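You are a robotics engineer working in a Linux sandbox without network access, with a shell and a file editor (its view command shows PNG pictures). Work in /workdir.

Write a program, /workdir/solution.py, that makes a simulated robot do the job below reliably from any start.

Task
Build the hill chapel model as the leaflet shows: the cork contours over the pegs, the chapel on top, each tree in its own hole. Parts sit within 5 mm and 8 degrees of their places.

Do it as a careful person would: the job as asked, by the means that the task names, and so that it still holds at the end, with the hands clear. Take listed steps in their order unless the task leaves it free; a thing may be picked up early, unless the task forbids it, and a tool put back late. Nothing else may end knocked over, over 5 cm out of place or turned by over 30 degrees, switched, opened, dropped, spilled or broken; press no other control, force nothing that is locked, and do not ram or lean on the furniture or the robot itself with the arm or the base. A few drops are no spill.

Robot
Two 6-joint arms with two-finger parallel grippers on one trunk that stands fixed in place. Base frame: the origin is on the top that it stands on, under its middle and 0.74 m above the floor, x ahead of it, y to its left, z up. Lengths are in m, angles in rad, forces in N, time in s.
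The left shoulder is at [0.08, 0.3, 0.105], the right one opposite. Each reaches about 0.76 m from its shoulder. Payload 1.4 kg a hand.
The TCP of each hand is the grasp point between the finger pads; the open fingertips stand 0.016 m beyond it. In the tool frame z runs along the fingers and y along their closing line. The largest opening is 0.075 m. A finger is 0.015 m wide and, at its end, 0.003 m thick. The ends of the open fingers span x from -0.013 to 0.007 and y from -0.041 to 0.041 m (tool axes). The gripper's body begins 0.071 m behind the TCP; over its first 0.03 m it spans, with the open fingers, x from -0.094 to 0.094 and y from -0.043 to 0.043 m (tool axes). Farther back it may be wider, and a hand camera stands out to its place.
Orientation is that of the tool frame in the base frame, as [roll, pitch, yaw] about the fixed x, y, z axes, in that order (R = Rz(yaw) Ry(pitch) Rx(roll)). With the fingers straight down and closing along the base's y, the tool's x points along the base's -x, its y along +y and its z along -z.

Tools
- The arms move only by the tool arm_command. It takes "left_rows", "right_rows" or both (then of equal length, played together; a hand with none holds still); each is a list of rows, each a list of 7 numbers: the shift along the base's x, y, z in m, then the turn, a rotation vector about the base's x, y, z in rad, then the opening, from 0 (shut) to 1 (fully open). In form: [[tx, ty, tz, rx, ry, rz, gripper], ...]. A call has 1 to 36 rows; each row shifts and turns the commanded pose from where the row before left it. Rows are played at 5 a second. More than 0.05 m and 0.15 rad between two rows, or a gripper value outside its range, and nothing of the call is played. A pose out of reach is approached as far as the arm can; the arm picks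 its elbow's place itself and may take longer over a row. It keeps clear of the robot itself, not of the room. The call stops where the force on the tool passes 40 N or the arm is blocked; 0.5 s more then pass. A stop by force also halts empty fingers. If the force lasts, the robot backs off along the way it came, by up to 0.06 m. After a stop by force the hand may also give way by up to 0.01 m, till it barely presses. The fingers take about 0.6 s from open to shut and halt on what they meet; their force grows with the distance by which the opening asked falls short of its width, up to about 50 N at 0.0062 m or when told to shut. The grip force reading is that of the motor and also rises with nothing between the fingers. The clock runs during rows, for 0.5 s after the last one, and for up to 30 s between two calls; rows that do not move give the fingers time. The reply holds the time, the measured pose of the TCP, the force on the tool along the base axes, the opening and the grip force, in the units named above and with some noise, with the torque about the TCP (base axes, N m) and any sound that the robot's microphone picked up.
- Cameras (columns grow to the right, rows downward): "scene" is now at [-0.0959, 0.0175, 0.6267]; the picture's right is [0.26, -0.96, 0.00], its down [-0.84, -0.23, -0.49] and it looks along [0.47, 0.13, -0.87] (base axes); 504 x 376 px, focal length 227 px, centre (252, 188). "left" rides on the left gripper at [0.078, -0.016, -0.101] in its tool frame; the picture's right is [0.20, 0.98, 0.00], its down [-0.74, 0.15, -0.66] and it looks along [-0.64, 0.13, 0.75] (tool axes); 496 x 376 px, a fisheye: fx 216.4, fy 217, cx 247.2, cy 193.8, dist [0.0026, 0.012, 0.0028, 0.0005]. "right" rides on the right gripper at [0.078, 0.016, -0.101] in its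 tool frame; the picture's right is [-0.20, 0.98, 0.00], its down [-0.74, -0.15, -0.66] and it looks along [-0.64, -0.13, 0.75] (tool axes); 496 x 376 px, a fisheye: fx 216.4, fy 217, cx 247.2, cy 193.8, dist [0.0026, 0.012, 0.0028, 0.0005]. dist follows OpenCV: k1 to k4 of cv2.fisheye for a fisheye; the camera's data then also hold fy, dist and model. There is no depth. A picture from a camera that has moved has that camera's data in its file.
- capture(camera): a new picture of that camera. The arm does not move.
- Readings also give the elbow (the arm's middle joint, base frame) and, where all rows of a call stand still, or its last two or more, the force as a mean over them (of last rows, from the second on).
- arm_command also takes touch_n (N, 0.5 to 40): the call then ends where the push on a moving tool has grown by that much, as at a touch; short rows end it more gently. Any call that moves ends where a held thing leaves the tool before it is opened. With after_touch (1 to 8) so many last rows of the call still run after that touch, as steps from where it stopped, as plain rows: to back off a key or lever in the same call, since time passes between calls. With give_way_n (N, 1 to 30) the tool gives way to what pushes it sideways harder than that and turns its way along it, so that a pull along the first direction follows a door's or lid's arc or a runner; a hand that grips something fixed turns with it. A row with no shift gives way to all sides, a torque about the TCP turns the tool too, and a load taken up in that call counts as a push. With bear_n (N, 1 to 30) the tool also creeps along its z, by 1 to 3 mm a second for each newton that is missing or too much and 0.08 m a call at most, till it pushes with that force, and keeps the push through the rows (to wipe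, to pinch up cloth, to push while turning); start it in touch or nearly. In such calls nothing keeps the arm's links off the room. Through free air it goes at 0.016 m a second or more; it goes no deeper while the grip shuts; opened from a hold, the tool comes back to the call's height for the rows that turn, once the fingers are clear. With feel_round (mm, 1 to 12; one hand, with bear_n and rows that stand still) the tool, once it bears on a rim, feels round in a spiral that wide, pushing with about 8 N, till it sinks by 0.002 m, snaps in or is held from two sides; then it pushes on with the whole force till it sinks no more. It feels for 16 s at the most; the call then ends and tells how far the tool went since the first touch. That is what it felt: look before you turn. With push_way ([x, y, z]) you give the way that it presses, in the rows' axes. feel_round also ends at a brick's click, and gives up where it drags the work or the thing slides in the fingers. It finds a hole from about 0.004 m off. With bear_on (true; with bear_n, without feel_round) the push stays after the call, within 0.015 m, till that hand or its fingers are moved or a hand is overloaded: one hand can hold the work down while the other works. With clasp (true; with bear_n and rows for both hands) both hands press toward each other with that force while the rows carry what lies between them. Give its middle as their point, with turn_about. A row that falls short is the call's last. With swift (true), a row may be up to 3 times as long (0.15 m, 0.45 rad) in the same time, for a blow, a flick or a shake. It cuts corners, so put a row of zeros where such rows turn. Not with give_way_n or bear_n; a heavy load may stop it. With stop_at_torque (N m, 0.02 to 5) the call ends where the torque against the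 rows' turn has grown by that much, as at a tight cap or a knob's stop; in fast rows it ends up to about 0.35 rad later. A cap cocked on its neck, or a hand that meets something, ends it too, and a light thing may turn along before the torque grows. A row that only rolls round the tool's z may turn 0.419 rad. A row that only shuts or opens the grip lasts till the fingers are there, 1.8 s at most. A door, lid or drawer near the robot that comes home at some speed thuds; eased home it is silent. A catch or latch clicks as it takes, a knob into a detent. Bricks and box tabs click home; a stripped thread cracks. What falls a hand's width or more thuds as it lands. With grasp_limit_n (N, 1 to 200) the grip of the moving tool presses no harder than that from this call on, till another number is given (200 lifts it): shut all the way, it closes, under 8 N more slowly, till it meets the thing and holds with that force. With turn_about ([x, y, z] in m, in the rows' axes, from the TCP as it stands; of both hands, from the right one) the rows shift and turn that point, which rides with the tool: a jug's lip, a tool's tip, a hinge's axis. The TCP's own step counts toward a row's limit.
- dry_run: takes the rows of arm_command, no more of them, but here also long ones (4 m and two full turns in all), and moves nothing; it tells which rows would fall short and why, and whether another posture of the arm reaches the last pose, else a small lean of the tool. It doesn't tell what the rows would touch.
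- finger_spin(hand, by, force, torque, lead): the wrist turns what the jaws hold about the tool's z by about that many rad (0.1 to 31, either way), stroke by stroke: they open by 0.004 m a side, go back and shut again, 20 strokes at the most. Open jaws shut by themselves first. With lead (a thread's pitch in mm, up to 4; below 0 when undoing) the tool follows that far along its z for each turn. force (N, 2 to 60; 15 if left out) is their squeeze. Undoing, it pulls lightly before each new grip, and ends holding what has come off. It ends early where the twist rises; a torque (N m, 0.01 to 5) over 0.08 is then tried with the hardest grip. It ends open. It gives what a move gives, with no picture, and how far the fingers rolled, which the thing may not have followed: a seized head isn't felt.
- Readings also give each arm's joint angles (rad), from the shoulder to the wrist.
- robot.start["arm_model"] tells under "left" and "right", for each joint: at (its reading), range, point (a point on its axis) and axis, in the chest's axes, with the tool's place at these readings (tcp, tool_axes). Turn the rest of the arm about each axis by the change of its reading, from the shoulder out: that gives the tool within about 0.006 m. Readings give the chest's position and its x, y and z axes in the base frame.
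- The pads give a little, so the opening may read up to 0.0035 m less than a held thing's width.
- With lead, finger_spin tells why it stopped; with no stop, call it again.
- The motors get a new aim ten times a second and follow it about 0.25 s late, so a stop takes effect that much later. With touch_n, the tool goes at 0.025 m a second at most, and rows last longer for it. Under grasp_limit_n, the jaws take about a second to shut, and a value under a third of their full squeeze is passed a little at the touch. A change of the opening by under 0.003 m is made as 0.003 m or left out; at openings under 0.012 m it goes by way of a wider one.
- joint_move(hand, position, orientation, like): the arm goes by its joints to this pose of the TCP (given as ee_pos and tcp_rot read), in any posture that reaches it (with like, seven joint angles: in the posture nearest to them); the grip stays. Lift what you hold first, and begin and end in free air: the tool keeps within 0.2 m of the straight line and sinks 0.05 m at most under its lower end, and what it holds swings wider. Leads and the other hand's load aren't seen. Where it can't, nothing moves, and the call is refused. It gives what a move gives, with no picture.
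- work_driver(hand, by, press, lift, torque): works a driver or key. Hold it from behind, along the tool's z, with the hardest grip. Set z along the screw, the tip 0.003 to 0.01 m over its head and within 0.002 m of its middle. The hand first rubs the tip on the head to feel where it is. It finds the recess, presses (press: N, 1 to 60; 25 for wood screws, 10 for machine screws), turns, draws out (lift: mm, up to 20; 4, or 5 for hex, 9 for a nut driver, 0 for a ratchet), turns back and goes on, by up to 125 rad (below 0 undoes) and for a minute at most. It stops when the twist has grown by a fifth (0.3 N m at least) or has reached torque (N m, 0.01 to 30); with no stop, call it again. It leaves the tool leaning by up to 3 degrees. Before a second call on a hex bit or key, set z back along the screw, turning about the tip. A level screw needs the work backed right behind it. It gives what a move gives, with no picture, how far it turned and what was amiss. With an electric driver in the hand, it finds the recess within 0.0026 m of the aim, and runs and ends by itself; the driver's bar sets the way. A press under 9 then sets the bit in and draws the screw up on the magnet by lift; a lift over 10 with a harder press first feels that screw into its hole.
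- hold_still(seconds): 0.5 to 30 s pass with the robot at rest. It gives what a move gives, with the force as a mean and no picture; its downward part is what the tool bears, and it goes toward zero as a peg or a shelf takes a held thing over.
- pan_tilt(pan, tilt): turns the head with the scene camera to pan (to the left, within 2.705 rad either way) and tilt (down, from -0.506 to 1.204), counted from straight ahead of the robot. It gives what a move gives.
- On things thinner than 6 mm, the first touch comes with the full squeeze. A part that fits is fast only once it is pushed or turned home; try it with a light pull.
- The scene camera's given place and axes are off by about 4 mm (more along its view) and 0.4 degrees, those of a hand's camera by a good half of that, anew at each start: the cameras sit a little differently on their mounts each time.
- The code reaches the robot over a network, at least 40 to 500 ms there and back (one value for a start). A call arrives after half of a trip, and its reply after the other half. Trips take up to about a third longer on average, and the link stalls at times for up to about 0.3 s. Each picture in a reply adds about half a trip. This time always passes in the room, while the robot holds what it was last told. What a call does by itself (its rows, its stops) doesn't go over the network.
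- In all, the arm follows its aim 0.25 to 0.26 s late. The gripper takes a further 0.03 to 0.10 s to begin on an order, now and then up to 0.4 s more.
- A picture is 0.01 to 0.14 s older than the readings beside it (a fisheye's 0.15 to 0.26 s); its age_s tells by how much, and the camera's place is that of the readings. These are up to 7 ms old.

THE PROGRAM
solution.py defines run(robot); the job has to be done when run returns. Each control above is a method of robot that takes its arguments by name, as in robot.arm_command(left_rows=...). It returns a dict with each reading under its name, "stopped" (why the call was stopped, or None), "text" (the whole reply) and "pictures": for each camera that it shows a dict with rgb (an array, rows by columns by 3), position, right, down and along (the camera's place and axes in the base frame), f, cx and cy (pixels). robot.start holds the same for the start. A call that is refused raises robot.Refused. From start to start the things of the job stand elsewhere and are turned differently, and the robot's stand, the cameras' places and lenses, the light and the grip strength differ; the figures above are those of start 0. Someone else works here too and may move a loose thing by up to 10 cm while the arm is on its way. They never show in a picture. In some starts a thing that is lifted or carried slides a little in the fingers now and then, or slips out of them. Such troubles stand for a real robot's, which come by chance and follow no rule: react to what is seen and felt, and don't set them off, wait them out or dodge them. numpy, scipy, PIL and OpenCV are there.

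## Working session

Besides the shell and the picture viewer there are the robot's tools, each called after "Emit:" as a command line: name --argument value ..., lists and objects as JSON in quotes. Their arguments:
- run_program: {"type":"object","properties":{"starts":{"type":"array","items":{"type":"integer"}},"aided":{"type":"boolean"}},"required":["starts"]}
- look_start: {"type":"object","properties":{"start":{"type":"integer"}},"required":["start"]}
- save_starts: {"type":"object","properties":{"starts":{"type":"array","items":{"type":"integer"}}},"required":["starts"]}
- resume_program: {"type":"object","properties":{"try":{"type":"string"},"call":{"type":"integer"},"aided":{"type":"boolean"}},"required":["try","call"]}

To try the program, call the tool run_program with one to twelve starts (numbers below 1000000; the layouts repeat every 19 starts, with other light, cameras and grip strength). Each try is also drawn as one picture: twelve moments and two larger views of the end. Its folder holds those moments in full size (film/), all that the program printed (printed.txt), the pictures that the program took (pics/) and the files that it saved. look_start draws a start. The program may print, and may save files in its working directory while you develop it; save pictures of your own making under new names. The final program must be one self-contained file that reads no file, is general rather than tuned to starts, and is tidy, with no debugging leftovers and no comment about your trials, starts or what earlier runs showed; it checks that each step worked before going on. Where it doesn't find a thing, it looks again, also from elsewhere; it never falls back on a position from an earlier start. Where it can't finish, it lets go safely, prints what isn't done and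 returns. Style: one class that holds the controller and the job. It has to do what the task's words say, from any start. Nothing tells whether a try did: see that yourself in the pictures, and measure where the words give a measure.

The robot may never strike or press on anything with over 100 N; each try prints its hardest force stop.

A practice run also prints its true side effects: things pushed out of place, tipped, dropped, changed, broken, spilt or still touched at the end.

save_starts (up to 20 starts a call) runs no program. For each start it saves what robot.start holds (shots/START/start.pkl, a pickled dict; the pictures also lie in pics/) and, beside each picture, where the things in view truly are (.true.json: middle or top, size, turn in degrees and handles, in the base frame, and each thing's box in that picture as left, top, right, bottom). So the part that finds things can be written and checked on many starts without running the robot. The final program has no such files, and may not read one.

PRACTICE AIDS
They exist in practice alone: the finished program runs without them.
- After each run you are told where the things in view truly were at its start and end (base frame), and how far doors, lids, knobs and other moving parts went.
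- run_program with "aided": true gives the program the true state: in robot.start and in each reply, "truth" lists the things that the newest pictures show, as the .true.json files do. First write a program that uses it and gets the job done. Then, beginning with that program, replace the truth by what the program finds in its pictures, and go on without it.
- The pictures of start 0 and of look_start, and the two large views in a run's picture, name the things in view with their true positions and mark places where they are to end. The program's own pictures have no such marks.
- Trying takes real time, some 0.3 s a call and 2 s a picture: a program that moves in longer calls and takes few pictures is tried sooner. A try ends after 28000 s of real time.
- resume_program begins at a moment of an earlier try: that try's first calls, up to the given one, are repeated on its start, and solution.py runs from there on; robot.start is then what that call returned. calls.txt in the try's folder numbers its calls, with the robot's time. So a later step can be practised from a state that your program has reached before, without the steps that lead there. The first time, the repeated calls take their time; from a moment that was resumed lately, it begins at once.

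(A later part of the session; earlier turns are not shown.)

```bash
cd /workdir/src; cat d_class.py
```

```text
class ChapelBuilder:
    """Sees, plans and moves the two arms to build the model."""

    def __init__(self, robot):
        self.robot, self.state, self.spread = robot, np.zeros(0), np.zeros((0, 0))
        self.arms = [self.new_arm(name) for name in SIDES]
        head = self.new_node("head", None, np.eye(4), [0] * 6)
        self.scene = self.new_node("scene", head, np.eye(4), [0.004] * 3 + [0.007] * 3 + [0.3] * 3)
        self.things = {}
        for name in ["baseboard", "leaflet", *OUTLINES, "rack", *RACK_ROW, "tower", "spire", "nave"]:
            kind = name.split()[0]
            self.things[name] = self.new_node(name, None, None, [0] * 6, kind=kind, shape=SHAPES[kind], sure=False, missed=0, sought=0)
        self.board, self.rack, self.stages = self.things["baseboard"], self.things["rack"], stages()
        self.table, self.bare, self.care = None, None, 1.0
        self.read(robot.start)

    # ------------------------------------------------------------------------------- the estimate

    def new_node(self, name, parent, T, sigmas, **fields):
        """A frame that rides on a parent (None: the table), with its errors in the filter's state."""
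        block = slice(len(self.state), len(self.state) + len(sigmas))
        self.state, self.spread = np.pad(self.state, (0, len(sigmas))), np.pad(self.spread, (0, len(sigmas)))
        self.spread[block, block] = np.diag(np.square(sigmas))
        return Record(name=name, parent=parent, T=T, block=block, **fields)

    def new_arm(self, name):
        """Each joint's reading errs by an offset, by sag under load, by play and by a drifting rest."""
        start = self.robot.start
        foot = self.new_node("foot", None, shift(0.06, 0.3 * SIDES[name]), [0.007] * 3 + [0.015] * 3)
        tool = pose(Rotation.from_euler("xyz", start[name + "_tcp_rot"]).as_matrix(), start[name + "_ee_pos"])
        q = joint_angles(inverse(foot.T) @ tool)
        arm = self.new_node(name, foot, None, np.r_[[0.04] * 6, 0, 0.002, 0.003, 0.01, 0.01, 0.01, [0.002] * 6, DRIFT],
                            side=SIDES[name], q=q, command=q, parked=np.array([q[0], -0.3, 1.12, 1.5, 0, 0]), held=None,
                            grip=FULL_OPENING, play=np.zeros(6), bias=np.zeros(6), friction=np.ones(6), fumbles=[])
        arm.camera = self.new_node(name, arm, inverse(tool) @ given_pose(start["pictures"][name]),
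                                   [0.002] * 3 + [0.006] * 3 + [0.5, 0.5, 0.3])
        return arm

    def read(self, reply):
        for arm in self.arms:
            tool = pose(Rotation.from_euler("xyz", reply[arm.name + "_tcp_rot"]).as_matrix(), reply[arm.name + "_ee_pos"])
            self.note_motion(arm, tool)
            arm.opening = reply[arm.name + "_opening"]

    def note_motion(self, arm, tool):
        """Take a new reading of the tool's pose; the drifting part of the error fades as the arm moves."""
        q = joint_angles(inverse(arm.parent.T) @ tool)
        drift = slice(arm.block.stop - 6, arm.block.stop)
        fade = np.exp(-abs(q - arm.q).sum() / 0.4)
        self.state[drift] *= fade
        self.spread[drift] *= fade
        self.spread[:, drift] *= fade
        self.spread[drift, drift] += np.diag((1 - fade ** 2) * DRIFT ** 2)
        arm.play, arm.q = np.clip(arm.play + (q - arm.q) / 0.004, -1, 1), q
        arm.causes = np.array([np.ones(6), gravity_torques(q), arm.play, np.ones(6)])

    def joint_errors(self, arm, state):
        return (state[arm.block].reshape(4, 6) * arm.causes).sum(0)

    def placement(self, node, state):
        """A node's pose, and the twist that it gets from a change of the state."""
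        if node is None:
            return np.eye(4), np.zeros((6, len(state)))
        base, twists = self.placement(node.parent, state)
        if node in self.arms:
            frames = base @ links(node.q + self.joint_errors(node, state))
            twists[:, node.block] = (joint_twists(frames)[:, None] * node.causes).reshape(6, -1)
            return frames[-1], twists
        T = base @ nudged(node.T, state[node.block])
        twists[:, node.block][:, :6] = lever(base[:3, :3], T[:3, 3])
        return T, twists

    def where(self, node):
        return self.placement(node, self.state)[0]

    def put_node(self, node, parent, T, sigmas):
        """Start afresh with a node at pose T on a parent; it is fixed along the axes without doubt."""
        node.parent, node.T, node.sure, node.freedom = parent, T, True, np.greater(sigmas, 0)
        self.state[node.block] = self.spread[node.block] = self.spread[:, node.block] = 0
        self.loosen(node, sigmas)

    def loosened(self, spread, node, sigmas):
        """The spread with more doubt about an arm's joints or a thing's pose; a held one turns about the pads."""
        spread, last, causes = spread.copy(), slice(node.block.stop - 6, node.block.stop), np.diag(sigmas)
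        if node.parent in self.arms:
            causes = lever(np.eye(3), 0.008 * Z - node.T[:3, 3]) @ causes
        spread[last, last] += causes @ causes.T
        return spread

    def loosen(self, node, sigmas):
        self.spread = self.loosened(self.spread, node, sigmas)

    def relative(self, node, parent):
        return inverse(self.where(parent)) @ self.where(node)

    def arm_solids(self, arm, q, opening):
        """Fingers, hand and links for joint readings q."""
        frames = np.moveaxis(self.where(arm.parent) @ links(q + self.joint_errors(arm, self.state)), -3, 0)
        parts = [(FINGERS[side], frames[-1] @ shift(y=side * opening / 2)) for side in FINGERS]
        parts += [(HANDS[arm.side], frames[-1]), *zip(LINK_SHAPES[::-1], frames[3::-1])]
        return [Record(shape=body, T=T) for body, T in parts]

    def robot_solids(self, without=None, parked=False):
        solids = [solid for arm in self.arms if arm is not without
                  for solid in self.arm_solids(arm, arm.parked if parked else arm.q, arm.opening)]
        return solids + [Record(shape=STAND, T=np.eye(4))]

    def solids(self, things):
        return [Record(shape=thing.shape, T=self.where(thing)) for thing in things]

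    def is_mounted(self, thing):
        return any(seat.part is thing for stage in self.stages for seat in stage)

    def sure_things(self):
        return [thing for thing in self.things.values() if thing.sure and getattr(thing.parent, "sure", True)]

    # ------------------------------------------------------------------------------------- seeing

    def fit(self, data, camera, things, spread):
        """The state and spread that a picture leads to, and how well each thing then agrees with it."""
        pic, state, arm = picture(data, self.table), self.state, camera.parent
        focal, centre = pic.focal, pic.centre
        carried = [(thing, thing.shape, np.eye(4)) for thing in things]
        blockers = self.robot_solids(without=arm)
        if arm in self.arms:
            carried += [(arm, FINGERS[side], shift(y=side * arm.opening / 2)) for side in FINGERS]
            carried += [(arm, HANDS[arm.side], np.eye(4))]
            blockers += self.arm_solids(arm, arm.q, arm.opening)[-2:]
        edged = [item for item in carried if item[1].slack and not (item[0] is arm and arm.held)]
        hiding = [item for item in carried if not item[1].slack or (item[0] is arm and arm.held)]
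        for turn in range(9):
            pic.T, camera_twists = self.placement(camera, state)
            lens = state[camera.block][6:]
            pic.centre, pic.focal = centre + lens[:2], focal + lens[2]
            placed = [self.placement(node, state) for node, _, _ in edged]
            targets = [Record(shape=body, T=T @ offset) for (_, body, offset), (T, _) in zip(edged, placed)]
            pic.blockers = blockers + [Record(shape=body, T=self.placement(node, state)[0] @ offset)
                                       for node, body, offset in hiding]
            edges = expected_edges(pic, targets, pic.blockers)
            rows = np.zeros((len(edges.owner), len(state)))
            for number, (_, twists) in enumerate(placed):
                rows[edges.owner == number] = edges.twist[edges.owner == number] @ (twists - camera_twists)
            rows[:, camera.block][:, 6:] = np.c_[edges.across, (edges.across * (edges.pixel - centre) / focal).sum(1)]
            used = np.flatnonzero(rows.any(0) & (spread.diagonal() > 0))
            rows, prior = rows[:, used], spread[np.ix_(used, used)]
            doubt = np.sqrt(((rows @ prior) * rows).sum(1) + edges.noise ** 2)
            reach = np.maximum(np.minimum(3 * doubt, 30) * 0.65 ** turn, np.maximum(2, 2.5 * edges.noise))
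            errors, clarity = seen_edges(pic, edges, reach)
            weights = clarity / (1 + np.bincount(edges.owner)[edges.owner] / 60)
            pull, information, errors = robust_step(rows, errors, weights, edges.noise, reach, prior, (state - self.state)[used])
            state = self.state + spread[:, used] @ pull
            if turn and (reach <= np.maximum(2, 2.5 * edges.noise)).all():
                break
        spread = spread - spread[:, used] @ np.linalg.solve(np.eye(len(used)) + information @ prior, information) @ spread[used]
        found, expected = agreement(edges, errors, clarity, len(edged))
        names = [thing.name for thing in things]
        pic.T, pic.blockers, pic.edges, pic.errors = self.placement(camera, state)[0], pic.blockers + targets[len(things):], edges, errors * np.where(clarity > 0, 1, np.nan)
        pic.found, pic.expected = dict(zip(names, found)), dict(zip(names, expected))
        pic.share = {name: (pic.found[name] + 1) / (pic.expected[name] + 1) for name in names}
        return Record(pic=pic, state=state, spread=(spread + spread.T) / 2)

    def absorb(self, data, camera, wanted=None):
        """Correct the estimate by a picture. Things that it shows a little off are followed; those
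        that it doesn't show where they should be are no longer sure."""
        if camera is self.scene:
            camera.parent.T = given_pose(data)
        else:
            self.note_motion(camera.parent, given_pose(data) @ inverse(camera.T))
        things, spread = self.sure_things(), self.spread
        best = self.fit(data, camera, things, spread)
        loose = [thing for thing in things if best.pic.expected[thing.name] > 15
                 and (thing.parent is not self.board or (thing is wanted and thing.kind not in OUTLINES))]
        doubtful = [thing for thing in loose if best.pic.share[thing.name] < 0.5]
        for _ in range(2 if doubtful else 0):
            wider = self.spread
            for thing in doubtful:
                wider = self.loosened(wider, thing, JOLT * thing.freedom)
            trial = self.fit(data, camera, things, wider)
            better = [thing for thing in doubtful if trial.pic.share[thing.name] > max(0.55, best.pic.share[thing.name] + 0.2)]
            if len(better) == len(doubtful):
                best, spread = trial, wider
            if len(better) in (0, len(doubtful)):
                break
            doubtful = better
        for thing in loose:
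            shortfall = 0.35 * best.pic.expected[thing.name] - best.pic.found[thing.name]
            thing.missed = max(thing.missed + shortfall, 0) if best.pic.share[thing.name] < 0.5 else 0
        lost = [thing for thing in loose if thing.missed > (8 if thing is wanted else 25)]
        for thing in lost:
            thing.sure, thing.missed = thing.parent in lost, 0
        if lost:
            best = self.fit(data, camera, self.sure_things(), spread)
        self.state, self.spread = best.state, best.spread
        return best.pic

    def look(self, camera, wanted=None):
        return self.absorb(self.robot.capture(camera=camera.name)["pictures"][camera.name], camera, wanted)

    def guesses(self, thing, body, pics, others):
        """Where a lost thing may be: each guess has a parent, a pose, its doubt and a bonus for being likely."""
        sigmas = np.array([0.003 + 0.07 * body.radius] * 3 + [0.12] * 3)
        if thing.parent in self.arms:
            pads = self.where(thing.parent) @ shift(z=0.008)
            turns = [*spin(Y, (-0.5, -0.25, 0, 0.25, 0.5)), *spin(Z, (-0.3, 0.3))]
            return [(thing.parent, pads @ shift(x, 0, z) @ turn @ inverse(pads) @ self.where(thing), JOLT, 0)
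                    for x, z, turn in product((-0.008, 0, 0.008), (-0.004, 0.006), turns)]
        turns = np.arange(0, 2 * np.pi / FOLDS.get(thing.kind, 1) - 0.01, np.pi / 18)
        allowed = grown(self.table, min(body.radius, 0.08))
        found = [(None, T, sigmas * FLAT, 0) for T in upright_poses(body, turns, pics, allowed, 8)]
        if thing.T is None:
            return found
        last = self.where(thing)
        found.append((thing.parent, last, JOLT * thing.freedom, 0.1))
        if thing.kind in GRASPS:
            near = allowed & (norm(GRID - last[:2, 3], axis=2) < 0.3)
            fallen = fallen_poses(body, rests_of(thing.kind), pics, relief_of(others), near, 12)
            found += [(None, T, sigmas * (1, 1, 0.3, 0.6, 0.6, 1.5), -0.1) for T in fallen]
            found += [(self.board, self.goal_of(seat) @ shift(z=z), JOLT / 2, -0.1) for seat in self.open_seats()
                      if seat.kind == thing.kind and self.board.sure for z in np.arange(0, seat.mouth, 0.012)]
        return [(parent, T, doubt, bonus - 0.1 * (norm(T[:2, 3] - last[:2, 3]) > 0.15)) for parent, T, doubt, bonus in found]

    def search(self, thing, pics):
        """Look for a thing, with what rides on it, in pictures; true if it is found."""
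        riders = [moved(piece, rider.T) for rider in self.things.values() if rider.parent is thing and rider.sure
                  for piece in rider.shape.pieces]
        body = shape(*thing.shape.pieces, *riders, slack=0.0005) if riders else thing.shape
        others = self.solids(self.sure_things())
        pics = [Record(**{**vars(pic), "blockers": pic.blockers + others}) for pic in pics]
        for pic in pics:
            prepare_search(pic, pic.blockers)

        def tried(parent, T, sigmas, bonus):
            T, found, expected = fit_alone(body, T, sigmas, pics)
            free = parent or all(gap(body, T[None], other.shape, other.T, 0) > -0.0045 for other in others)
            new = thing.kind not in FOLDS or novelty(body, T[None], pics)[0] > 0.15
            return Record(parent=parent, T=T, sigmas=sigmas, bonus=bonus, score=(found / (expected + 8) + bonus) * (free and new))

        fits = sorted((tried(*guess) for guess in self.guesses(thing, body, pics, others)), key=lambda fit: -fit.score)
        half_turn = shift(*body.middle) @ spin(Z, np.pi) @ shift(*-body.middle)
        fits += [tried(None, T, fit.sigmas, fit.bonus) for fit in fits[:3] if not fit.parent for T in (fit.T, fit.T @ half_turn)]
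        best = max(fits, key=lambda fit: fit.score, default=None)
        if best and best.score > 0.45:
            if self.board.T is not None and not best.parent:
                best.T = max(best.T @ likenesses(thing.kind), key=lambda turned: turned[:3, 0] @ self.where(self.board)[:3, 0])
            self.put_node(thing, best.parent, inverse(self.where(best.parent)) @ best.T, 0.6 * best.sigmas)
        return thing.sure
```

```bash
cd /workdir/src; cat e_move.py; cat e_plan.py
```

```text
    # ------------------------------------------------------------------------------------- moving

    def readings_for(self, arm, T):
        """The joint readings at which the tool is truly at T."""
        return joint_angles(inverse(self.where(arm.parent)) @ T) - self.joint_errors(arm, self.state)

    def tool_at(self, arm, q):
        return self.where(arm.parent) @ links(q + self.joint_errors(arm, self.state))[..., -1, :, :]

    def drive(self, arm, waypoints, pace=0.012, grip=None, free=True):
        """Go through joint readings, aiming ahead of each joint by its friction, which is learnt
        in free air. True unless the move was stopped."""
        commands, before, senses = [arm.command], arm.q, np.zeros(6)
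        for q in waypoints:
            moving = abs(q - before) > 0.0005
            lead = arm.bias + np.sign(q - before) * moving * arm.friction * friction_lags(q)
            commands += [before + lead] * int(abs(q - before).max() > 0.1) + [q + lead]
            senses, before = np.where(moving, np.sign(q - before), senses), q
        aims = [arm.command]
        for a, b in zip(commands, commands[1:]):
            fine = links(np.linspace(a, b, 9))[:, -1]
            steps = np.array([between(A, B) for A, B in zip(fine, fine[1:])])
            count = 8 * max(norm(steps[:, :3], axis=1).max() / pace, norm(steps[:, 3:], axis=1).max() / 0.13)
            aims += list(np.linspace(a, b, int(count) + 2)[1:])
        aims = np.array(aims + aims[-1:])
        poses = links(aims)[:, -1]
        arm.grip = arm.grip if grip is None else float(np.clip(grip, 0, FULL_OPENING))
        rows = [[*between(A, B).tolist(), arm.grip / FULL_OPENING] for A, B in zip(poses, poses[1:])]
        for first in range(0, len(rows), 36):
            reply = self.robot.arm_command(**{arm.name + "_rows": rows[first:first + 36]})
            self.read(reply)
            if "measured" in (reply["stopped"] or ""):
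                arm.command = arm.q
                return False
            if "out of reach" in reply["text"]:
                arm.command = arm.q + commands[-1] - before
                return False
            if reply["stopped"]:
                # Other stops leave the aim on the path, as far along as the tool got.
                path = np.linspace(aims[:-1], aims[1:], 20).reshape(-1, 6)
                apart = (links(path)[:, -1] - links(arm.q)[-1]) * (0.1, 0.1, 0.1, 1)
                arm.command = path[norm(apart, axis=(1, 2)).argmin()]
                return False
        arm.command, lags = commands[-1], friction_lags(arm.q)
        surprise = free * abs(senses) * np.clip(arm.command - arm.q - arm.bias - senses * arm.friction * lags, -0.008, 0.008)
        arm.bias += 0.35 * surprise
        arm.friction = np.clip(arm.friction + 0.1 * senses * surprise / lags, 0.6, 1.6)
        return True

    def glide(self, arm, poses, pace=0.016, **options):
        """Move the tool in straight lines through true poses."""
        path = [self.where(arm)]
        for T in poses:
            start, step = path[-1], between(path[-1], T)
            path += [nudged(start, share * step) for share in np.linspace(0, 1, int(norm(step[:3]) / 0.015) + 2)[1:]]
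        return self.drive(arm, np.clip(self.readings_for(arm, np.array(path[1:])), LOWEST, HIGHEST), pace, **options)

    def settle(self, arm, T, point, weights, tolerance, tries=3, **options):
        """Bring the tool to pose T, as judged at a point in its frame. Each joint that moves stops a
        little at random, so only those move that gain more than that. Gives the error that remains."""
        for attempt in range(tries + 1):
            frames = self.where(arm.parent) @ links(arm.q + self.joint_errors(arm, self.state))
            here = frames[-1] @ shift(*point)
            error = weights * between(here, T @ shift(*point))
            effects = weights[:, None] * (lever(np.eye(3), -here[:3, 3]) @ joint_twists(frames))
            effects = effects * np.array(list(product((0, 1), repeat=6)))[:, None]
            steps = np.linalg.solve(effects.swapaxes(1, 2) @ effects + 2e-5 * np.eye(6), (error @ effects)[..., None])
            risks = ((effects @ steps)[..., 0] - error) ** 2 + ((SCATTER * effects) ** 2).sum(2)
            step = steps[risks.sum(1).argmin(), :, 0]
            if norm(error) < tolerance or attempt == tries or not step.any():
                break
            if not self.drive(arm, [np.clip(arm.q + step, LOWEST, HIGHEST)], **options):
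                return np.inf
        return norm(error)

    def shove(self, arm, T, point, force):
        """Aim the tool at pose T and bear straight down at a point in its frame, then ease off."""
        frames = links(arm.q)
        rise = (lever(np.eye(3), -apply(frames[-1], point[None])[0]) @ joint_twists(frames))[2]
        aim = np.clip(self.readings_for(arm, T) - force * rise / STIFFNESS, LOWEST, HIGHEST)
        if self.drive(arm, [aim], 0.008, free=False):
            self.drive(arm, [arm.q], 0.04, free=False)

    def clearance(self, arm, q, opening, solids, load=None, enough=0.02):
        """How far the arm at readings q stays from things, the table and the robot; bulky parts count
        as nearer. load: a shape and its pose in the tool's frame."""
        moving = self.arm_solids(arm, q, opening)
        pairs = list(zip(moving, self.care * np.array([0, 0, 0.004, 0.008, 0.008, 0.008])))
        if load:
            pairs.append((Record(shape=load[0], T=moving[2].T @ load[1]), 0))
        fixed = solids + self.robot_solids(without=arm, parked=True)
        gaps = np.full(len(q), enough)
        for number, (solid, spare) in enumerate(pairs):
            gaps = np.minimum(gaps, apply(solid.T, solid.shape.corners)[..., 2].min(-1) - spare)
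            for other in fixed + (moving[-2:] if number not in (3, 4, 5) else []):
                spare_too = spare + (0.008 * self.care if other.shape.slack is None else 2 * other.shape.slack)
                gaps = np.minimum(gaps, gap(solid.shape, solid.T, other.shape, other.T, enough + spare_too) - spare_too)
        return gaps

    def obstacles(self, *but):
        return self.solids(thing for thing in self.things.values()
                           if thing.T is not None and thing.parent not in self.arms and thing not in but)

    def load_of(self, arm):
        return arm.held and (arm.held.shape, self.relative(arm.held, arm))

    def raised(self, arm, q, height, tuck):
        """Readings that lift the tool to a height, drawn in by tuck or as far as the arm's length asks."""
        T = links(q)[-1]
        inward = min(tuck, max(0, norm(T[:2, 3]) - 0.22)) + np.linspace(0, 0.3, 31)
        options = joint_angles(shift(-inward * np.cos(q[0]), -inward * np.sin(q[0]), max(0, height - T[2, 3])) @ T)
        return np.clip(options[np.argmax(options[:, 2] > 0.6)], LOWEST, HIGHEST)

    def route(self, arm, goal, opening):
        """Waypoints to the readings goal that pass well over everything, or None."""
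        things, load = self.obstacles(), self.load_of(arm)
        top = max([PEG_TOP] + [apply(solid.T, solid.shape.corners)[:, 2].max() for solid in things if solid.shape.radius < 0.2])
        best = (0.0, None)
        for extra, tuck in product((0.06, 0.12, 0.2), (0, 0.07, 0.15)):
            path = [arm.q, *[self.raised(arm, q, top + extra, tuck) for q in (arm.q, goal)], goal]
            if abs(goal - arm.q).max() < 0.35 and (extra, tuck) == (0.06, 0):
                path = [arm.q, goal]
            q = np.vstack([np.linspace(a, b, int(abs(b - a).max() / 0.04) + 2) for a, b in zip(path, path[1:])])
            gaps = self.clearance(arm, q, opening, things, load)
            tools = links(q)[:, -1, :3, 3]
            wanted = np.min([gaps[end] - 0.002 + 0.15 * norm(tools - tools[end], axis=1) for end in (0, -1)], 0)
            margin = (gaps - np.minimum(wanted, 0.018)).min()
            if margin >= 0:
                return path[1:]
            if gaps.min() > best[0]:
                best = (gaps.min(), path[1:])
        return best[1]

    def travel(self, arm, goal, grip=None):
        """Go to the readings goal through free air, with the other arm parked; true on arrival."""
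        if goal is not arm.parked and not all(self.park(other) for other in self.arms if other is not arm):
            return False
        path = self.route(arm, goal, max(arm.opening, grip or 0))
        return path is not None and self.drive(arm, path, 0.04, grip)

    def is_parked(self, arm):
        return abs(arm.q - arm.parked).max() < 0.08

    def park(self, arm):
        return self.is_parked(arm) or self.travel(arm, arm.parked)

    def view(self, arm, target, turn=0.0):
        """Take a picture of a place from well above, with the hand turned so far from facing it."""
        facing = np.arctan2(*(target - self.where(arm.parent)[:3, 3])[1::-1])
        tilt, heading, away = np.array(list(product(np.radians(range(0, 61, 10)), np.radians(range(-90, 91, 15)), (0.17, 0.22, 0.28, 0.35)))).T
        tools = shift(*target) @ spin(Z, facing + heading) @ spin(Y, -tilt) @ FINGERS_DOWN @ shift(z=-away)
        q = self.readings_for(arm, tools)
        costs = abs(heading - turn) + 2 * abs(tilt - 0.4) + 6 * away
        order = [i for i in np.argsort(costs) if leeway(q[i]) > 0.05 and tools[i, 2, 3] > 0.16][:60]
        clear = self.clearance(arm, q[order], FULL_OPENING, self.obstacles(), self.load_of(arm), 0.04) > 0.035 if order else []
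        for i in np.array(order, int)[clear][:3]:
            if self.travel(arm, q[i], None if arm.held else FULL_OPENING):
                return self.look(arm.camera)
        return None

    # ----------------------------------------------------------------------------------- planning

    def strain(self, arm, tools, care=1.0):
        """Readings for tool poses, and what it costs the arm to hold them (infinite beyond its reach)."""
        q = self.readings_for(arm, tools)
        slack = leeway(q)
        costs = 0.04 / np.maximum(slack, 0.01) + 0.1 * (q[..., [1, 4, 5]] ** 2).sum(-1) + np.maximum(1.1 - q[..., 2], 0)
        return q, np.where((slack > 0.02 * care * self.care) & (tools[..., 2, 2] < -0.3), costs, np.inf)

    def ways(self, arm, kind, grasps, T, mouth, others, putting, care=1.0):
        """What it costs with each grasp to take a part from pose T or to put it there (infinite if
        the arm can't), and how the part is best turned, by the pads too, or let go above T, for that."""
        body, variants, extras = SHAPES[kind], np.eye(4)[None], np.zeros(1)
        if kind in TREES or (kind in FOLDS and putting):
            variants = likenesses(kind)
            extras = 3.0 * (kind not in TREES) * (np.arange(len(variants)) > 0)
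        elif putting and mouth > 0.025:
            drops = np.arange(0, mouth - 0.02, 0.008)
            variants, extras = shift(z=drops), 12 * drops
        if kind in FOLDS and not putting and not mouth:
            pivot = pose(position=apply(T @ grasps.T, 0.008 * Z[None]).mean(0)[0])
            skews = inverse(T) @ pivot @ spin(Z, SKEWS) @ inverse(pivot) @ T
            variants, extras = (skews[:, None] @ variants).reshape(-1, 4, 4), np.repeat(6 * abs(SKEWS), len(variants))
        variant, number = np.indices((len(variants), len(grasps.T))).reshape(2, -1)
        poses = T @ variants[variant]
        tools, lift = poses @ grasps.T[number], rise(mouth) - putting * variants[variant, 2, 3]
        steps = [tools, backed_off(tools, lift / 2, 0), *[backed_off(tools, lift, RETREAT * share) for share in (0, 0.5, 1)]]
        q, strains = self.strain(arm, np.array(steps), care)
        costs = grasps.cost[number] + extras[variant] + strains.max(0)
        costs += sum(1.5 * np.exp(-(norm(q[0] - fumble, axis=1) / 0.3) ** 2) for fumble in arm.fumbles)
        alive, least = np.flatnonzero(np.isfinite(costs)), np.full(len(costs), 0.008)
        opening = grasps.width[number] + grasps.play[number] * (RELEASE if putting else 2)
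        for step in (0, 2, 4, 1, 3):
            if not len(alive):
                break
            load = (body, inverse(grasps.T[number[alive]])) if step > 2 else None
            hand = self.arm_solids(arm, q[step, alive], opening[alive])[:3]
            own = [gap(part.shape, part.T, body, poses[alive] if putting else T, 0.008) for part in hand]
            gaps = np.min([self.clearance(arm, q[step, alive], opening[alive], others, load, 0.008), *own], 0)
            least[alive] = np.minimum(least[alive], gaps)
            alive = alive[gaps > 0.0025 * care * self.care - 0.0017]
        if len(alive) and not putting:
            alive = alive[self.clearance(arm, q[0, alive], grasps.width[number[alive]], others, None, 0.001) > 0]
        sights = (backed_off(tools, lift, 0) @ arm.camera.T)[alive, :3, 3] - T[:3, 3] - 0.015 * Z
        hidden = cast(others, T[:3, 3] + 0.015 * Z, unit(sights))[0] < norm(sights, axis=1)
        table = np.full(len(costs), np.inf)
        table[alive] = costs[alive] + 0.002 / (least[alive] + 0.002) + 1.5 * hidden * (kind not in OUTLINES)
        table = table.reshape(len(variants), -1)
        return table.min(0), variants[table.argmin(0)]

    def options(self, kind, T, mouth, others, putting):
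        """The costs of the ways to take or put a part, by arm and grasp."""
        return np.array([self.ways(arm, kind, GRASPS[kind], T, mouth, others, putting)[0] for arm in self.arms])

    def goal_of(self, seat):
        return self.where(self.board) @ seat.T

    def seat_of(self, thing):
        return next(seat for stage in self.stages for seat in stage if seat.kind == thing.kind and not seat.part)

    def due_before(self, seat):
        """The parts that will be added to the model before a seat's turn comes."""
        earlier = takewhile(lambda stage: seat not in stage, self.stages)
        return [Record(shape=SHAPES[other.kind], T=self.goal_of(other)) for stage in earlier for other in stage if not other.part]

    def loose_parts(self):
        return [thing for thing in self.sure_things() if thing.kind in GRASPS and thing.parent is None]

    def depth_of(self, thing):
        """How far a part has to be lifted to be clear of pegs and out of holes."""
        if thing.parent is self.rack:
            return 0.016
        heights = apply(self.where(thing), thing.shape.corners)[:, 2]
        if thing.kind in OUTLINES:
            return max(PEG_TOP - heights.min(), 0) if heights.max() > 1.6 * LAYER else 0
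        offsets = [(self.relative(thing, self.board)[:3, 3] - seat.T[:3, 3], seat.mouth)
                   for stage in self.stages for seat in stage if seat.kind == thing.kind]
        return max([0] + [mouth - offset[2] for offset, mouth in offsets if norm(offset[:2]) < 0.004])

    def takes(self, thing):
        return self.options(thing.kind, self.where(thing), self.depth_of(thing), self.obstacles(thing), False)

    def choose(self, seats):
        """Which of a step's open seats to fill next, and with which part, so that the others stay easy."""
        kinds = {seat.kind for seat in seats}
        parts = [thing for thing in self.things.values() if thing.kind in kinds and not self.is_mounted(thing)]
        pairings = [order for order in permutations(parts, len(seats)) if all(a.kind == b.kind for a, b in zip(order, seats))]
        if len(seats) == 1 or any(part.T is None for part in parts):
            return pairings[0][0], seats[0]
        takes, costs, standing = {part.name: self.takes(part) for part in parts}, {}, self.obstacles(*parts)
        for seat in seats:
            filled = [Record(shape=SHAPES[other.kind], T=self.goal_of(other)) for other in seats if other is not seat]
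            now, last = [self.options(seat.kind, self.goal_of(seat), seat.mouth, standing + more, True) for more in ([], filled)]
            for part in parts:
                if part.kind == seat.kind:
                    take, relay = takes[part.name], 4 if part.kind not in TREES else 30
                    first, later = [min((take + put).min(), take.min() + put.min() + relay, 40) for put in (now, last)]
                    costs[part.name, seat.name] = (first, min(later, first + 10))
        return min(((sum(costs[part.name, seat.name][seat is not seats[first]] for part, seat in zip(order, seats)),
                     order[first], seats[first]) for order in pairings for first in range(len(seats))),
                   key=lambda choice: choice[0])[1:]

    def room_at(self, thing, poses, others):
        """How far a part at these poses would be from other things."""
        room = np.full(len(poses), 0.03)
        for other in others + self.robot_solids(parked=True):
            free = np.flatnonzero(room > 0)
            room[free] = np.minimum(room[free], gap(thing.shape, poses[free], other.shape, other.T, 0.03))
        return room

    def resting_places(self, thing, others):
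        """Poses for a part on the bare table, and how much room each leaves. A toppled part may stay lying."""
        rests = rests_of(thing.kind)
        rests = rests[:1] if self.is_upright(thing) else rests[thing.kind in TREES:]
        turns = spin(Z, np.arctan2(*self.where(self.board)[1::-1, 0]) + np.radians(np.arange(0, 360, 30)))
        poses = (shift(*GRID[::6, ::6][self.bare[::6, ::6]].T)[:, None, None] @ turns[:, None] @ rests).reshape(-1, 4, 4)
        poses = poses[grown(self.bare, -0.02)[cells_at(apply(poses, thing.shape.corners[::3]))].all(1)]
        room = self.room_at(thing, poses, others)
        return poses[room > 0.012], room[room > 0.012]

    def is_upright(self, thing):
        return thing.parent is self.rack or self.where(thing)[2, 2] > 0.8

    def ease(self, poses, grasps, costs, count):
        """A quick guess of the least cost of a part's poses, given costs by arm and grasp."""
        found = np.full(len(poses), np.inf)
        for arm, row in zip(self.arms, costs):
            some = cheapest(row, count)
            strains = self.strain(arm, poses[:, None] @ grasps.T[some], 4)[1]
            found = np.minimum(found, (strains + row[some]).min(1, initial=np.inf))
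        return found

    def relay(self, thing, seat, grasps, takes, others, waiting=()):
        """Where to set a part down, away from the moves that wait for it, so that it can be taken anew
        and put on its seat: the cost of it all, that pose, and the cost by arm and grasp of getting it there."""
        later = others + self.due_before(seat)
        puts = self.options(thing.kind, self.goal_of(seat), seat.mouth, later, True)
        poses, room = self.resting_places(thing, later)
        count = 24 if self.is_upright(thing) else 120
        guesses = self.ease(poses, grasps, takes, count) + self.ease(poses, GRASPS[thing.kind], puts, count) + 0.02 / room
        guesses += 2 * norm(poses[:, :3, 3] - self.where(thing)[:3, 3], axis=1)
        for move in waiting:
            for T in [self.where(move.thing)] + ([self.where(move.thing) @ move.tow.end] if move.tow else []):
                guesses[norm((poses - T)[:, :3, 3], axis=1) < 0.26] = np.inf
        best = (np.inf, None, takes + np.inf)
        for attempt in range(30):
            if not np.isfinite(guesses).any() or (attempt > 3 and best[1] is not None):
                break
            T = poses[guesses.argmin()]
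            guesses[(norm(poses[:, :3, 3] - T[:3, 3], axis=1) < 0.04) & (poses[:, :3, 0] @ T[:3, 0] > 0.8)] = np.inf
            there = takes + [self.ways(arm, thing.kind, grasps, T, 0, others, True)[0] for arm in self.arms]
            onward = puts + self.options(thing.kind, T, 0, later, False) if np.isfinite(there).any() else there
            if there.min() + onward.min() < best[0]:
                best = (there.min() + onward.min(), T, there)
        return best

    def plan_carry(self, thing, seat, others, waiting):
        """A move that takes a part to its seat, or to a spot on the table on its way; or None."""
        takes, grasps = self.options(thing.kind, self.where(thing), self.depth_of(thing), others, False), GRASPS[thing.kind]
        puts = self.options(thing.kind, self.goal_of(seat), seat.mouth, others, True)
        costs, spot = takes + puts + (np.inf if waiting else 0), None
        if costs.min() > takes.min() + puts.min() + (2.5 if thing.kind not in TREES else 30):
            cost, T, there = self.relay(thing, seat, grasps, takes, others, waiting)
            if cost < costs.min() + 1:
                costs, spot = there, T
        if np.isinf(costs.min()):
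            return None
        number, grasp = np.unravel_index(costs.argmin(), costs.shape)
        return Record(thing=thing, seat=seat, arm=self.arms[number], grasp=pick_out(grasps, [grasp]), spot=spot,
                      hardship=takes[number, grasp], tow=None)

    def tow_line(self, arm, thing, starts, step, others):
        """The cost and the first and last hook of the best clear way to drag a contour by a step."""
        T = self.where(thing)
        ends = self.ways(arm, thing.kind, HOOKS, shift(*step) @ T, 0, others, False)[0]
        turns = 3 - np.einsum("aij,bij->ab", HOOKS.T[:, :3, :3], HOOKS.T[:, :3, :3])
        costs = starts[:, None] + ends + np.where(turns < 0.25, 3 * turns, np.inf)
        for first, last in zip(*np.unravel_index(cheapest(costs, 12), costs.shape)):
            line = between(T @ HOOKS.T[first], shift(*step) @ T @ HOOKS.T[last])
            q, strains = self.strain(arm, np.array([nudged(T @ HOOKS.T[first], share * line) for share in np.linspace(0, 1, 8)]))
            if np.isfinite(strains).all() and self.clearance(arm, q, 0, others, None, 0.002).min() > 0:
                return costs[first, last], first, last
        return np.inf, None, None

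    def plan_tow(self, thing, seat, others):
        """A move that drags a contour by its window to where it is easy to pinch; or None."""
        if thing.kind not in WINDOWED or self.depth_of(thing):
            return None
        T, grasps = self.where(thing), GRASPS[thing.kind]
        starts = [self.ways(arm, thing.kind, HOOKS, T, 0, others, False)[0] for arm in self.arms]
        steps, poses = towed(thing.shape, T)
        room = np.minimum.accumulate(self.room_at(thing, poses.reshape(-1, 4, 4), others).reshape(poses.shape[:2]), 1)
        safe = (room > min(0.008, self.room_at(thing, T[None], others)[0])) & self.table[cells_at(apply(poses, thing.shape.corners))].all(-1)
        if np.isinf(starts).all() or not safe.any():
            return None
        steps, poses, extras = steps[safe], poses[safe], 4 * norm(steps[safe], axis=1) + 0.02 / np.maximum(room[safe], 0.001)
        puts = self.options(thing.kind, self.goal_of(seat), seat.mouth, others, True)
        puts = np.minimum(puts, puts.min() + grasps.cost + 4)

        def onward(T):
            return (puts + self.options(thing.kind, T, 0, others, False)).min()

        def remoteness(poses):
            return np.min([abs(norm((poses - self.where(arm.parent))[..., :2, 3], axis=-1) - 0.4) for arm in self.arms], 0)

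        # Failing a place to pinch it, one that is nearer to the middle of an arm's range will do for now.
        makeshifts = np.where(remoteness(poses) < remoteness(T) - 0.01, 12 + 40 * remoteness(poses), np.inf)
        guesses, best = extras + np.minimum(self.ease(poses, grasps, puts, len(grasps.T)), makeshifts), (np.inf, None)
        for index in takewhile(lambda index: guesses[index] + 2 * np.min(starts) < best[0], cheapest(guesses, 120)):
            step, cost = steps[index], onward(poses[index])
            if np.isfinite(cost):
                short = shift(*-0.008 * unit(step)) @ poses[index]
                cost = np.mean([min(onward(short @ spin(Z, turn)), cost + 12) for turn in (-0.1, 0.1)])
            cost = min(cost, makeshifts[index])
            for arm, row in zip(self.arms, starts):
                if cost + extras[index] + 2 * row.min() < best[0]:
                    more, first, last = self.tow_line(arm, thing, row, step, others)
                    if cost + extras[index] + more < best[0]:
                        tow = Record(tool=inverse(T) @ shift(*step) @ T @ HOOKS.T[last], end=inverse(T) @ poses[index])
                        best = (cost + extras[index] + more,
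                                Record(thing=thing, arm=arm, grasp=pick_out(HOOKS, [first]), tow=tow, hardship=cost - 5))
        return best[1]

    def plan(self, thing, seat, waiting=()):
        """The next move that gets a part toward its seat, or out of the way of the moves that wait
        for it; if other parts hinder that, the move of one of them. None if there is no such move."""
        near = [other for other in self.loose_parts() if other is not thing and all(move.thing is not other for move in waiting)]
        near.sort(key=lambda other: norm((self.where(other) - self.where(thing))[:3, 3]))
        best = (np.inf, None)
        for hindering in (some for count in range(4 if len(waiting) < 2 else 1) for some in combinations(near[:3], count)):
            others = self.obstacles(thing, *hindering)
            for planner, arguments in ((self.plan_carry, (others, waiting)), (self.plan_tow, (others,))):
                move = planner(thing, seat, *arguments) if best[0] > 4 + len(hindering) else None
                if move and move.hardship + len(hindering) < best[0]:
                    first = self.plan(hindering[0], self.seat_of(hindering[0]), [*waiting, move]) if hindering else move
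                    best = min(best, (max(first.hardship, move.hardship) + len(hindering), first), key=lambda pair: pair[0]) if first else best
        return best[1]

    def foresee(self):
        """A move that gets a chapel part out from where the hill would shut it in; or None."""
        fixed = self.obstacles(*self.loose_parts())
        for part in self.loose_parts():
            if part.kind in ("nave", "tower", "spire"):
                hill = self.due_before(self.seat_of(part))
                if hill and np.isinf(self.options(part.kind, self.where(part), 0, fixed + hill, False)).all():
                    return self.plan(part, self.seat_of(part), [Record(thing=self.board, tow=None)])
        return None

    def next_move(self, thing, seat):
        """The move to make now, with the usual margins or else with narrow ones; or None."""
        for care in (1.0, 0.3):
            self.care = care
            if move := self.foresee() or self.plan(thing, seat):
                return move
        self.care = 1.0
        return None
```

```bash
cd /workdir/src; cat f_job.py
```

```text
    # ----------------------------------------------------------------------------------- handling

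    def approach(self, arm, thing, grasp):
        """Bring the open hand over a part, following it if it has been moved. Gives the tool's pose
        in the part's frame, or None."""
        for _ in range(3):
            depth = self.depth_of(thing)
            cost, turn = self.ways(arm, thing.kind, grasp, self.where(thing), depth, self.obstacles(thing), False, 0.3)
            tool = self.where(thing) @ turn[0] @ grasp.T[0]
            hover = self.readings_for(arm, backed_off(tool, rise(depth), RETREAT))
            if np.isinf(cost[0]) or not self.travel(arm, hover, grasp.width[0] + 2 * grasp.play[0]):
                return None
            self.look(arm.camera, thing)
            if thing not in self.sure_things():
                return None
            if (abs(between(tool, self.where(thing) @ turn[0] @ grasp.T[0])) < 3 * BOUNDS).all():
                return turn[0] @ grasp.T[0]
        return None

    def reach_in(self, arm, thing, hold, lift):
        """Lower the fingers to the pose hold in a part's frame; true if they get there."""
        pads, weights = 0.01 * Z, np.array([1, 1, 1, 0.05, 0.05, 0.03])
        before = self.where(thing) @ hold
        if not self.glide(arm, [backed_off(before, lift, 0)]):
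            return False
        self.look(arm.camera, thing)
        tool = self.where(thing) @ hold
        return (thing in self.sure_things() and (abs(between(before, tool)) < 2 * BOUNDS).all()
                and self.settle(arm, backed_off(tool, lift, 0), pads, weights * (1, 1, 0.4, 1, 1, 1), 0.002, 2) < 0.004
                and self.glide(arm, [tool]) and self.settle(arm, tool, pads, weights, 0.0015, 2) < 0.004)

    def pinch(self, arm, thing, hold, grasp):
        """Shut the fingers on a part; true if they stop at its width."""
        if not (self.drive(arm, [], grip=0) and -0.006 < arm.opening - grasp.width[0] < 0.004):
            self.loosen(thing, JOLT * thing.freedom)
            return False
        # The pads centre the part and, unless it is round, turn it square to themselves.
        drift = between(np.eye(4), self.relative(thing, arm) @ hold) * (1, 0, 1, 0.5, 1, 0.5)
        square = hold if thing.kind in TREES else grasp.T[0]
        doubt = 1.5 * SLIDE + JOLT * (2.5 * norm(between(hold, square)[3:]) + (not self.is_upright(thing)))
        self.put_node(thing, arm, nudged(np.eye(4), drift) @ inverse(square), doubt)
        arm.held, arm.width = thing, arm.opening
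        return True

    def drag(self, arm, thing, tow):
        """Pull a contour along by the fingertips in its window, then leave it to be looked for."""
        T, start = self.where(thing), self.where(arm)
        end, down = T @ tow.tool, shift(z=-0.006)
        self.glide(arm, [down @ start, down @ end], 0.008, free=False)
        self.glide(arm, [shift(*0.005 * unit((start - end)[:3, 3])) @ self.where(arm)], free=False)
        self.put_node(thing, None, T @ tow.end, JOLT * FLAT)
        thing.sure = False

    def perform(self, move):
        """Make a planned move; the arm ends clear of the part, with an empty hand."""
        arm, thing, grasp = move.arm, move.thing, move.grasp
        hold, lift = self.approach(arm, thing, grasp), rise(self.depth_of(thing))
        if hold is None:
            return
        posture, there = self.readings_for(arm, self.where(thing) @ hold), self.reach_in(arm, thing, hold, lift)
        if there and move.tow:
            self.drag(arm, thing, move.tow)
            self.withdraw(arm, lift + 0.006)
        elif there and self.pinch(arm, thing, hold, grasp):
            self.withdraw(arm, lift)
            for _ in range(2):
                if self.holds(arm):
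                    self.put(arm, grasp, move.seat, move.spot)
            if self.holds(arm):
                self.set_aside(arm, grasp, move.seat)
        else:
            arm.fumbles.append(posture)
            self.withdraw(arm, lift, grasp.width[0] + 2 * grasp.play[0])
            self.look(arm.camera, thing)

    def holds(self, arm):
        """Whether the hand still holds its part; one that has slipped out counts as lost."""
        if arm.held and arm.opening < arm.width - 0.007:
            self.lose(arm)
        return bool(arm.held)

    def lose(self, arm):
        thing, arm.held = arm.held, None
        self.put_node(thing, None, self.where(thing), JOLT)
        thing.sure = False

    def withdraw(self, arm, lift, opening=None):
        """Lift the hand and draw it back; with an opening, the fingers go there first."""
        if opening is not None:
            self.drive(arm, [], grip=opening)
        tool = self.where(arm)
        self.glide(arm, [backed_off(tool, lift, 0), backed_off(tool, lift, RETREAT)], free=False)

    def watch(self, arm, slide=1.0):
        """Look at a held part, which may have slid; true if it is still held and seen."""
        if not self.holds(arm):
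            return False
        thing = arm.held
        self.loosen(thing, slide * SLIDE)
        pic = self.look(arm.camera, thing)
        if not thing.sure and self.search(thing, [pic]):
            self.look(arm.camera, thing)
        seen, thing.sure = thing.sure, True
        return seen

    def carry(self, arm, grasp, goal, mouth):
        """Bring the held part over the pose that the function goal gives. Gives how it is to be
        turned and lifted against that pose, or None."""
        thing = arm.held
        for _ in range(4):
            hold = Record(**{**vars(grasp), "T": self.relative(arm, thing)[None]})
            cost, variant = self.ways(arm, thing.kind, hold, goal(), mouth, self.obstacles(), True, 0)
            turn = pose(variant[0, :3, :3])
            tool = goal() @ turn @ hold.T[0]
            if np.isinf(cost[0]):
                return None
            arrived = self.travel(arm, self.readings_for(arm, backed_off(tool, rise(mouth), RETREAT)))
            if not (self.watch(arm, 2) or (arm.held and not mouth)):
                return None
            if not self.board.sure and not self.find(self.board):
                return None
            if arrived and (abs(between(tool, goal() @ turn @ self.relative(arm, thing))) < 2 * BOUNDS).all():
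                return turn, variant[0, 2, 3]
        return None

    def lower(self, arm, goal, mouth, drop):
        """Line the held part up over the pose that goal gives and bring it down; true once it is on."""
        thing, trim = arm.held, np.zeros(3)

        def steer(height, z_weight, tolerance, tries, **options):
            weights = np.array([1, 1, z_weight, 0.03, 0.03, 0.03 * (thing.kind not in TREES) + 0.003])
            return self.settle(arm, tool(height), self.relative(thing, arm)[:3, 3], weights, tolerance, tries, **options)

        def tool(height):
            return pose(position=trim + height * Z) @ goal() @ self.relative(arm, thing)

        def sink(height, forces):
            self.glide(arm, [tool(height - 0.003)], 0.008, free=False)
            for force in forces:
                if between(tool(height), self.where(arm))[2] > 0.0025:
                    self.shove(arm, tool(height), self.relative(thing, arm)[:3, 3], force)

        for share in (1, 0, 1.7, -0.7, 0):
            self.glide(arm, [tool(mouth + 0.007)])
            seen = self.watch(arm)
            if arm.held and not mouth:
                steer(0.003, 1, 0.0015, 2)
                steer(0, 1, 0.001, 1, free=False)
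                return self.holds(arm)
            if not seen:
                return False
            steer(mouth + 0.003, 0.5, 0.001, 2)
            if not self.watch(arm, 0.3):
                return False
            steer(mouth + 0.0025, 0.4, 0.0007, 4)
            steer(mouth - 0.004, 0.4, 0, 1, free=False)
            sink(max(mouth - 0.012, 0), (4, 8))
            self.loosen(self.board, FLAT * BOUNDS / 4)
            self.loosen(arm, 2 * DRIFT)
            if not self.watch(arm):
                return False
            offset = misfit(thing.kind, self.where(thing), pose(position=trim) @ goal())
            if mouth - offset[2] > max(0.004, 1.5 * norm(offset[:2])) and norm(offset[3:5]) < 0.15:
                if offset[2] > drop + 0.004:
                    sink(drop, (5, 10, 15))
                self.loosen(self.board, FLAT * BOUNDS / 3)
                return True
            # The part rests on the mouth; if it seems higher or lower, its distance from the camera is misjudged.
            ray = unit((self.where(thing) - self.where(arm.camera))[:3, 3])
            trim = share * ray * np.clip((offset[2] + trim[2] - mouth) * ray[2] / (ray[2] ** 2 + 0.05), -0.004, 0.004)
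            self.glide(arm, [backed_off(self.where(arm), mouth + 0.007 - offset[2], 0)], free=False)
        return False

    def put(self, arm, grasp, seat, spot):
        """Put the held part on its seat, or on the table if a spot is given; true once it is let go."""
        thing, mouth = arm.held, seat.mouth if spot is None else 0

        def goal():
            return self.goal_of(seat) if spot is None else spot

        how = self.carry(arm, grasp, goal, mouth)
        if how is None:
            return False
        if not self.lower(arm, lambda: goal() @ how[0], mouth, how[1]):
            arm.fumbles.append(arm.q)
            self.withdraw(arm, max(rise(mouth) - misfit(thing.kind, self.where(thing), goal())[2], 0))
            return False
        offset = misfit(thing.kind, self.where(thing), goal())
        if spot is None:
            self.put_node(thing, self.board, seat.T @ how[0] @ shift(z=np.clip(offset[2], 0, mouth)), BOUNDS / 3)
        else:
            self.put_node(thing, None, shift(*offset[:2]) @ spot @ how[0], BOUNDS / 2 * (FLAT if spot[2, 2] > 0.9 else 1))
        arm.held = None
        self.withdraw(arm, rise(mouth) - max(offset[2], 0), grasp.width[0] + RELEASE * grasp.play[0])
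        if spot is None:
            self.inspect(arm, thing, seat)
        elif thing.kind in TREES:
            thing.sure = False
        return True

    def inspect(self, arm, thing, seat):
        """See how far down a part has come on its peg or in its hole."""
        data = self.robot.capture(camera=arm.name)["pictures"][arm.name]
        turned, trials = pose(thing.T[:3, :3], seat.T[:3, 3]), []
        sigmas = np.array([0.0006, 0.0006, 0.002, 0.025, 0.025, 0.015])
        self.note_motion(arm, given_pose(data) @ inverse(arm.camera.T))
        for height in np.arange(0, thing.T[2, 3] - seat.T[2, 3] + 0.005, 0.005):
            self.put_node(thing, self.board, turned @ shift(z=height), sigmas)
            share = self.fit(data, arm.camera, self.sure_things(), self.spread).pic.share[thing.name]
            trials.append((share if height else max(share, 0.3), -height))
        self.put_node(thing, self.board, turned @ shift(z=-max(trials)[1]), sigmas)
        self.absorb(data, arm.camera, thing)

    def press(self, thing, seat):
        """Push a contour that hangs on the pegs down, with a finger on either side of them."""
        goal, others = self.goal_of(seat), self.obstacles(thing)
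        costs = np.array([self.ways(arm, thing.kind, PRESSES, goal, 0.02, others, False, 0.5)[0] for arm in self.arms])
        number, way = np.unravel_index(costs.argmin(), costs.shape)
        arm, tool, lift = self.arms[number], goal @ PRESSES.T[way], rise(seat.mouth)
        if np.isfinite(costs.min()) and self.travel(arm, self.readings_for(arm, backed_off(tool, lift, 0.02)), PRESSES.width[way]):
            self.look(arm.camera)
            if thing in self.sure_things():
                tool = self.goal_of(seat) @ PRESSES.T[way]
                self.glide(arm, [backed_off(tool, lift, 0)])
                self.glide(arm, [backed_off(tool, -0.002, 0)], 0.008, free=False)
                self.shove(arm, tool, 0.016 * Z, 12)
                self.glide(arm, [backed_off(tool, lift, 0), backed_off(tool, lift, 0.02)], free=False)
                self.loosen(self.board, FLAT * BOUNDS / 3)
                self.inspect(arm, thing, seat)

    def set_aside(self, arm, grasp, seat):
        """Get rid of a held part that can't go on its seat as it is held."""
        thing = arm.held
        hold = Record(**{**vars(grasp), "T": self.relative(arm, thing)[None]})
        takes = np.array([[0 if other is arm else np.inf] for other in self.arms])
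        spot = self.relay(thing, seat, hold, takes, self.obstacles())[1]
        if spot is None or not self.put(arm, grasp, seat, spot):
            self.let_go(arm)

    def let_go(self, arm):
        """Lower what a hand holds till it or the hand is about to touch something, and leave it there."""
        if self.holds(arm):
            tools = shift(z=-np.arange(0, 0.4, 0.003)) @ self.where(arm)
            gaps = self.clearance(arm, self.readings_for(arm, tools), arm.opening, self.obstacles(), self.load_of(arm))
            self.glide(arm, [tools[np.argmax(gaps < 0.002)]], free=False)
            self.lose(arm)
            self.withdraw(arm, 0.02, arm.width + 0.012)

    # ------------------------------------------------------------------------------------ the job

    def nearest_arm(self, point):
        return min(self.arms, key=lambda arm: norm(self.where(arm.parent)[:3, 3] - point))

    def middle_of(self, thing):
        return apply(self.where(thing), thing.shape.middle[None])[0]

    def find(self, thing):
        """Look for a thing from where the cameras are, then from the hands, outward from where it was."""
        thing.sought += 1
        pics = [self.look(self.scene)] + [self.look(arm.camera) for arm in self.arms if not self.is_parked(arm)]
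        if self.search(thing, pics) or thing.kind == "leaflet":
            return thing.sure
        last = thing if thing.T is not None else self.board
        centre = self.middle_of(last)[:2] if last.T is not None else GRID[self.table].mean(0)
        targets = GRID[::10, ::10][self.table[::10, ::10]]
        for number in range(14):
            if not len(targets):
                break
            target = targets[norm(targets - centre, axis=1).argmin()]
            targets = targets[norm(targets - target, axis=1) > 0.1 * (number > 0) - 0.01]
            holding = [arm for arm in self.arms if arm.held]
            pic = self.view((holding or [self.nearest_arm(np.r_[target, 0])])[0], np.r_[target, 0.02], (0.7, -0.7, 0)[number % 3])
            pics += [pic] if pic else []
            if pic and self.search(thing, pics[-3:]):
                return True
        return False

    def locate(self, *needed):
        """Look for whatever has left its place; true if the needed things are all found."""
        for thing in self.things.values():
            if not thing.sure and (thing in needed or thing.sought < 3):
                self.find(thing)
        return all(thing in self.sure_things() for thing in needed)

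    def survey(self):
        """Find the table and the large things from the head, then the small ones from a hand."""
        def scene(data):
            pic = picture(data)
            pic.blockers = self.robot_solids()
            prepare_search(pic, pic.blockers)
            return pic

        pics = [scene(self.robot.start["pictures"]["scene"])]
        for arm in self.arms:
            self.drive(arm, [arm.parked], 0.04)
        data = self.robot.capture(camera="scene")["pictures"]["scene"]
        pics.append(scene(data))
        self.table, self.bare = table_cells(pics)
        for name, x in RACK_ROW.items():
            self.put_node(self.things[name], self.rack, shift(x, 0, 0.004), [0.0005, 0.0005, 0.0005, 0.02, 0.02, 0])
        for name in ("baseboard", "leaflet", *OUTLINES, "rack"):
            self.search(self.things[name], pics)
        pics = [self.absorb(data, self.scene)]
        for thing, turn in ((self.board, 0), (self.rack, 0.7), (self.rack, -0.7)):
            if thing.sure or self.find(thing):
                pics.append(self.view(self.nearest_arm(self.where(self.board)[:3, 3]), self.middle_of(thing), turn))
        for thing in self.things.values():
            if thing.sure or self.search(thing, [pic for pic in pics if pic]) or self.find(thing):
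                footprint = grown(hull_of(np.c_[cells_at(apply(self.where(thing), thing.shape.corners))]), 0.012)
                self.table = hull_of(np.argwhere(self.table | footprint & (thing.kind != "leaflet")))
                self.bare |= footprint & (thing.kind in GRASPS)

    def sits(self, thing, seat):
        """Whether a part is seen on its seat; if so, it counts as part of the model from now on."""
        T = self.relative(thing, self.board)
        if (abs(misfit(thing.kind, T, seat.T)) < BOUNDS * np.repeat([1, 1 + (thing.kind in TREES)], 3)).all():
            square = max(seat.T @ likenesses(thing.kind), key=lambda turned: turned[:3, 0] @ T[:3, 0])
            self.put_node(thing, self.board, *((T, BOUNDS / 4) if thing.kind in TREES else (square, SNUG)))
            seat.part = thing
        return seat.part is thing

    def mount(self, thing, seat):
        """Get a part onto its seat; true once it is seen to sit there."""
        for arm in self.arms:
            arm.fumbles = []
        for attempt in range(16):
            if not self.locate(self.board, thing, thing.parent or thing):
                return False
            if self.sits(thing, seat):
                return True
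            offset = misfit(thing.kind, self.where(thing), self.goal_of(seat))
            if thing.kind in OUTLINES and (abs(offset * FLAT) < 2 * BOUNDS).all() and offset[2] < seat.mouth and attempt % 3:
                self.press(thing, seat)
            elif move := self.next_move(thing, seat):
                self.perform(move)
            else:
                self.view(self.nearest_arm(self.middle_of(thing)), self.middle_of(thing), (0, 0.7, -0.7)[attempt % 3])
        return False

    def open_seats(self):
        """The empty seats of the first step that has any."""
        return next(filter(None, ([seat for seat in stage if not seat.part] for stage in self.stages)), [])

    def review(self):
        """Look the finished model over; the seat of a part that isn't seen there is open again."""
        middle = self.middle_of(self.board)
        pics = [pic for turn in (0.8, -0.8) if (pic := self.view(self.nearest_arm(middle), middle, turn))]
        for seat in [seat for stage in self.stages for seat in stage if seat.kind not in OUTLINES]:
            found, expected = [sum(counts.get(seat.part.name, 0) for counts in both) for both in
                               ([pic.found for pic in pics], [pic.expected for pic in pics])]
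            if found < 0.3 * expected - 4:
                seat.part.sure, seat.part = False, None

    def build(self):
        """Do the whole job, and tell what is left if it can't be finished."""
        try:
            self.survey()
            for _ in range(3):
                while self.open_seats() and self.mount(*self.choose(self.open_seats())):
                    pass
                if self.open_seats():
                    break
                self.review()
                if not self.open_seats():
                    break
        except self.robot.Refused as refusal:
            print("A call was refused:", refusal)
        for arm in self.arms:
            self.let_go(arm)
            self.park(arm)
        missing = [seat.name for stage in self.stages for seat in stage if not seat.part]
        print("Not done: " + ", ".join(missing) if missing else "The model is built.")
```

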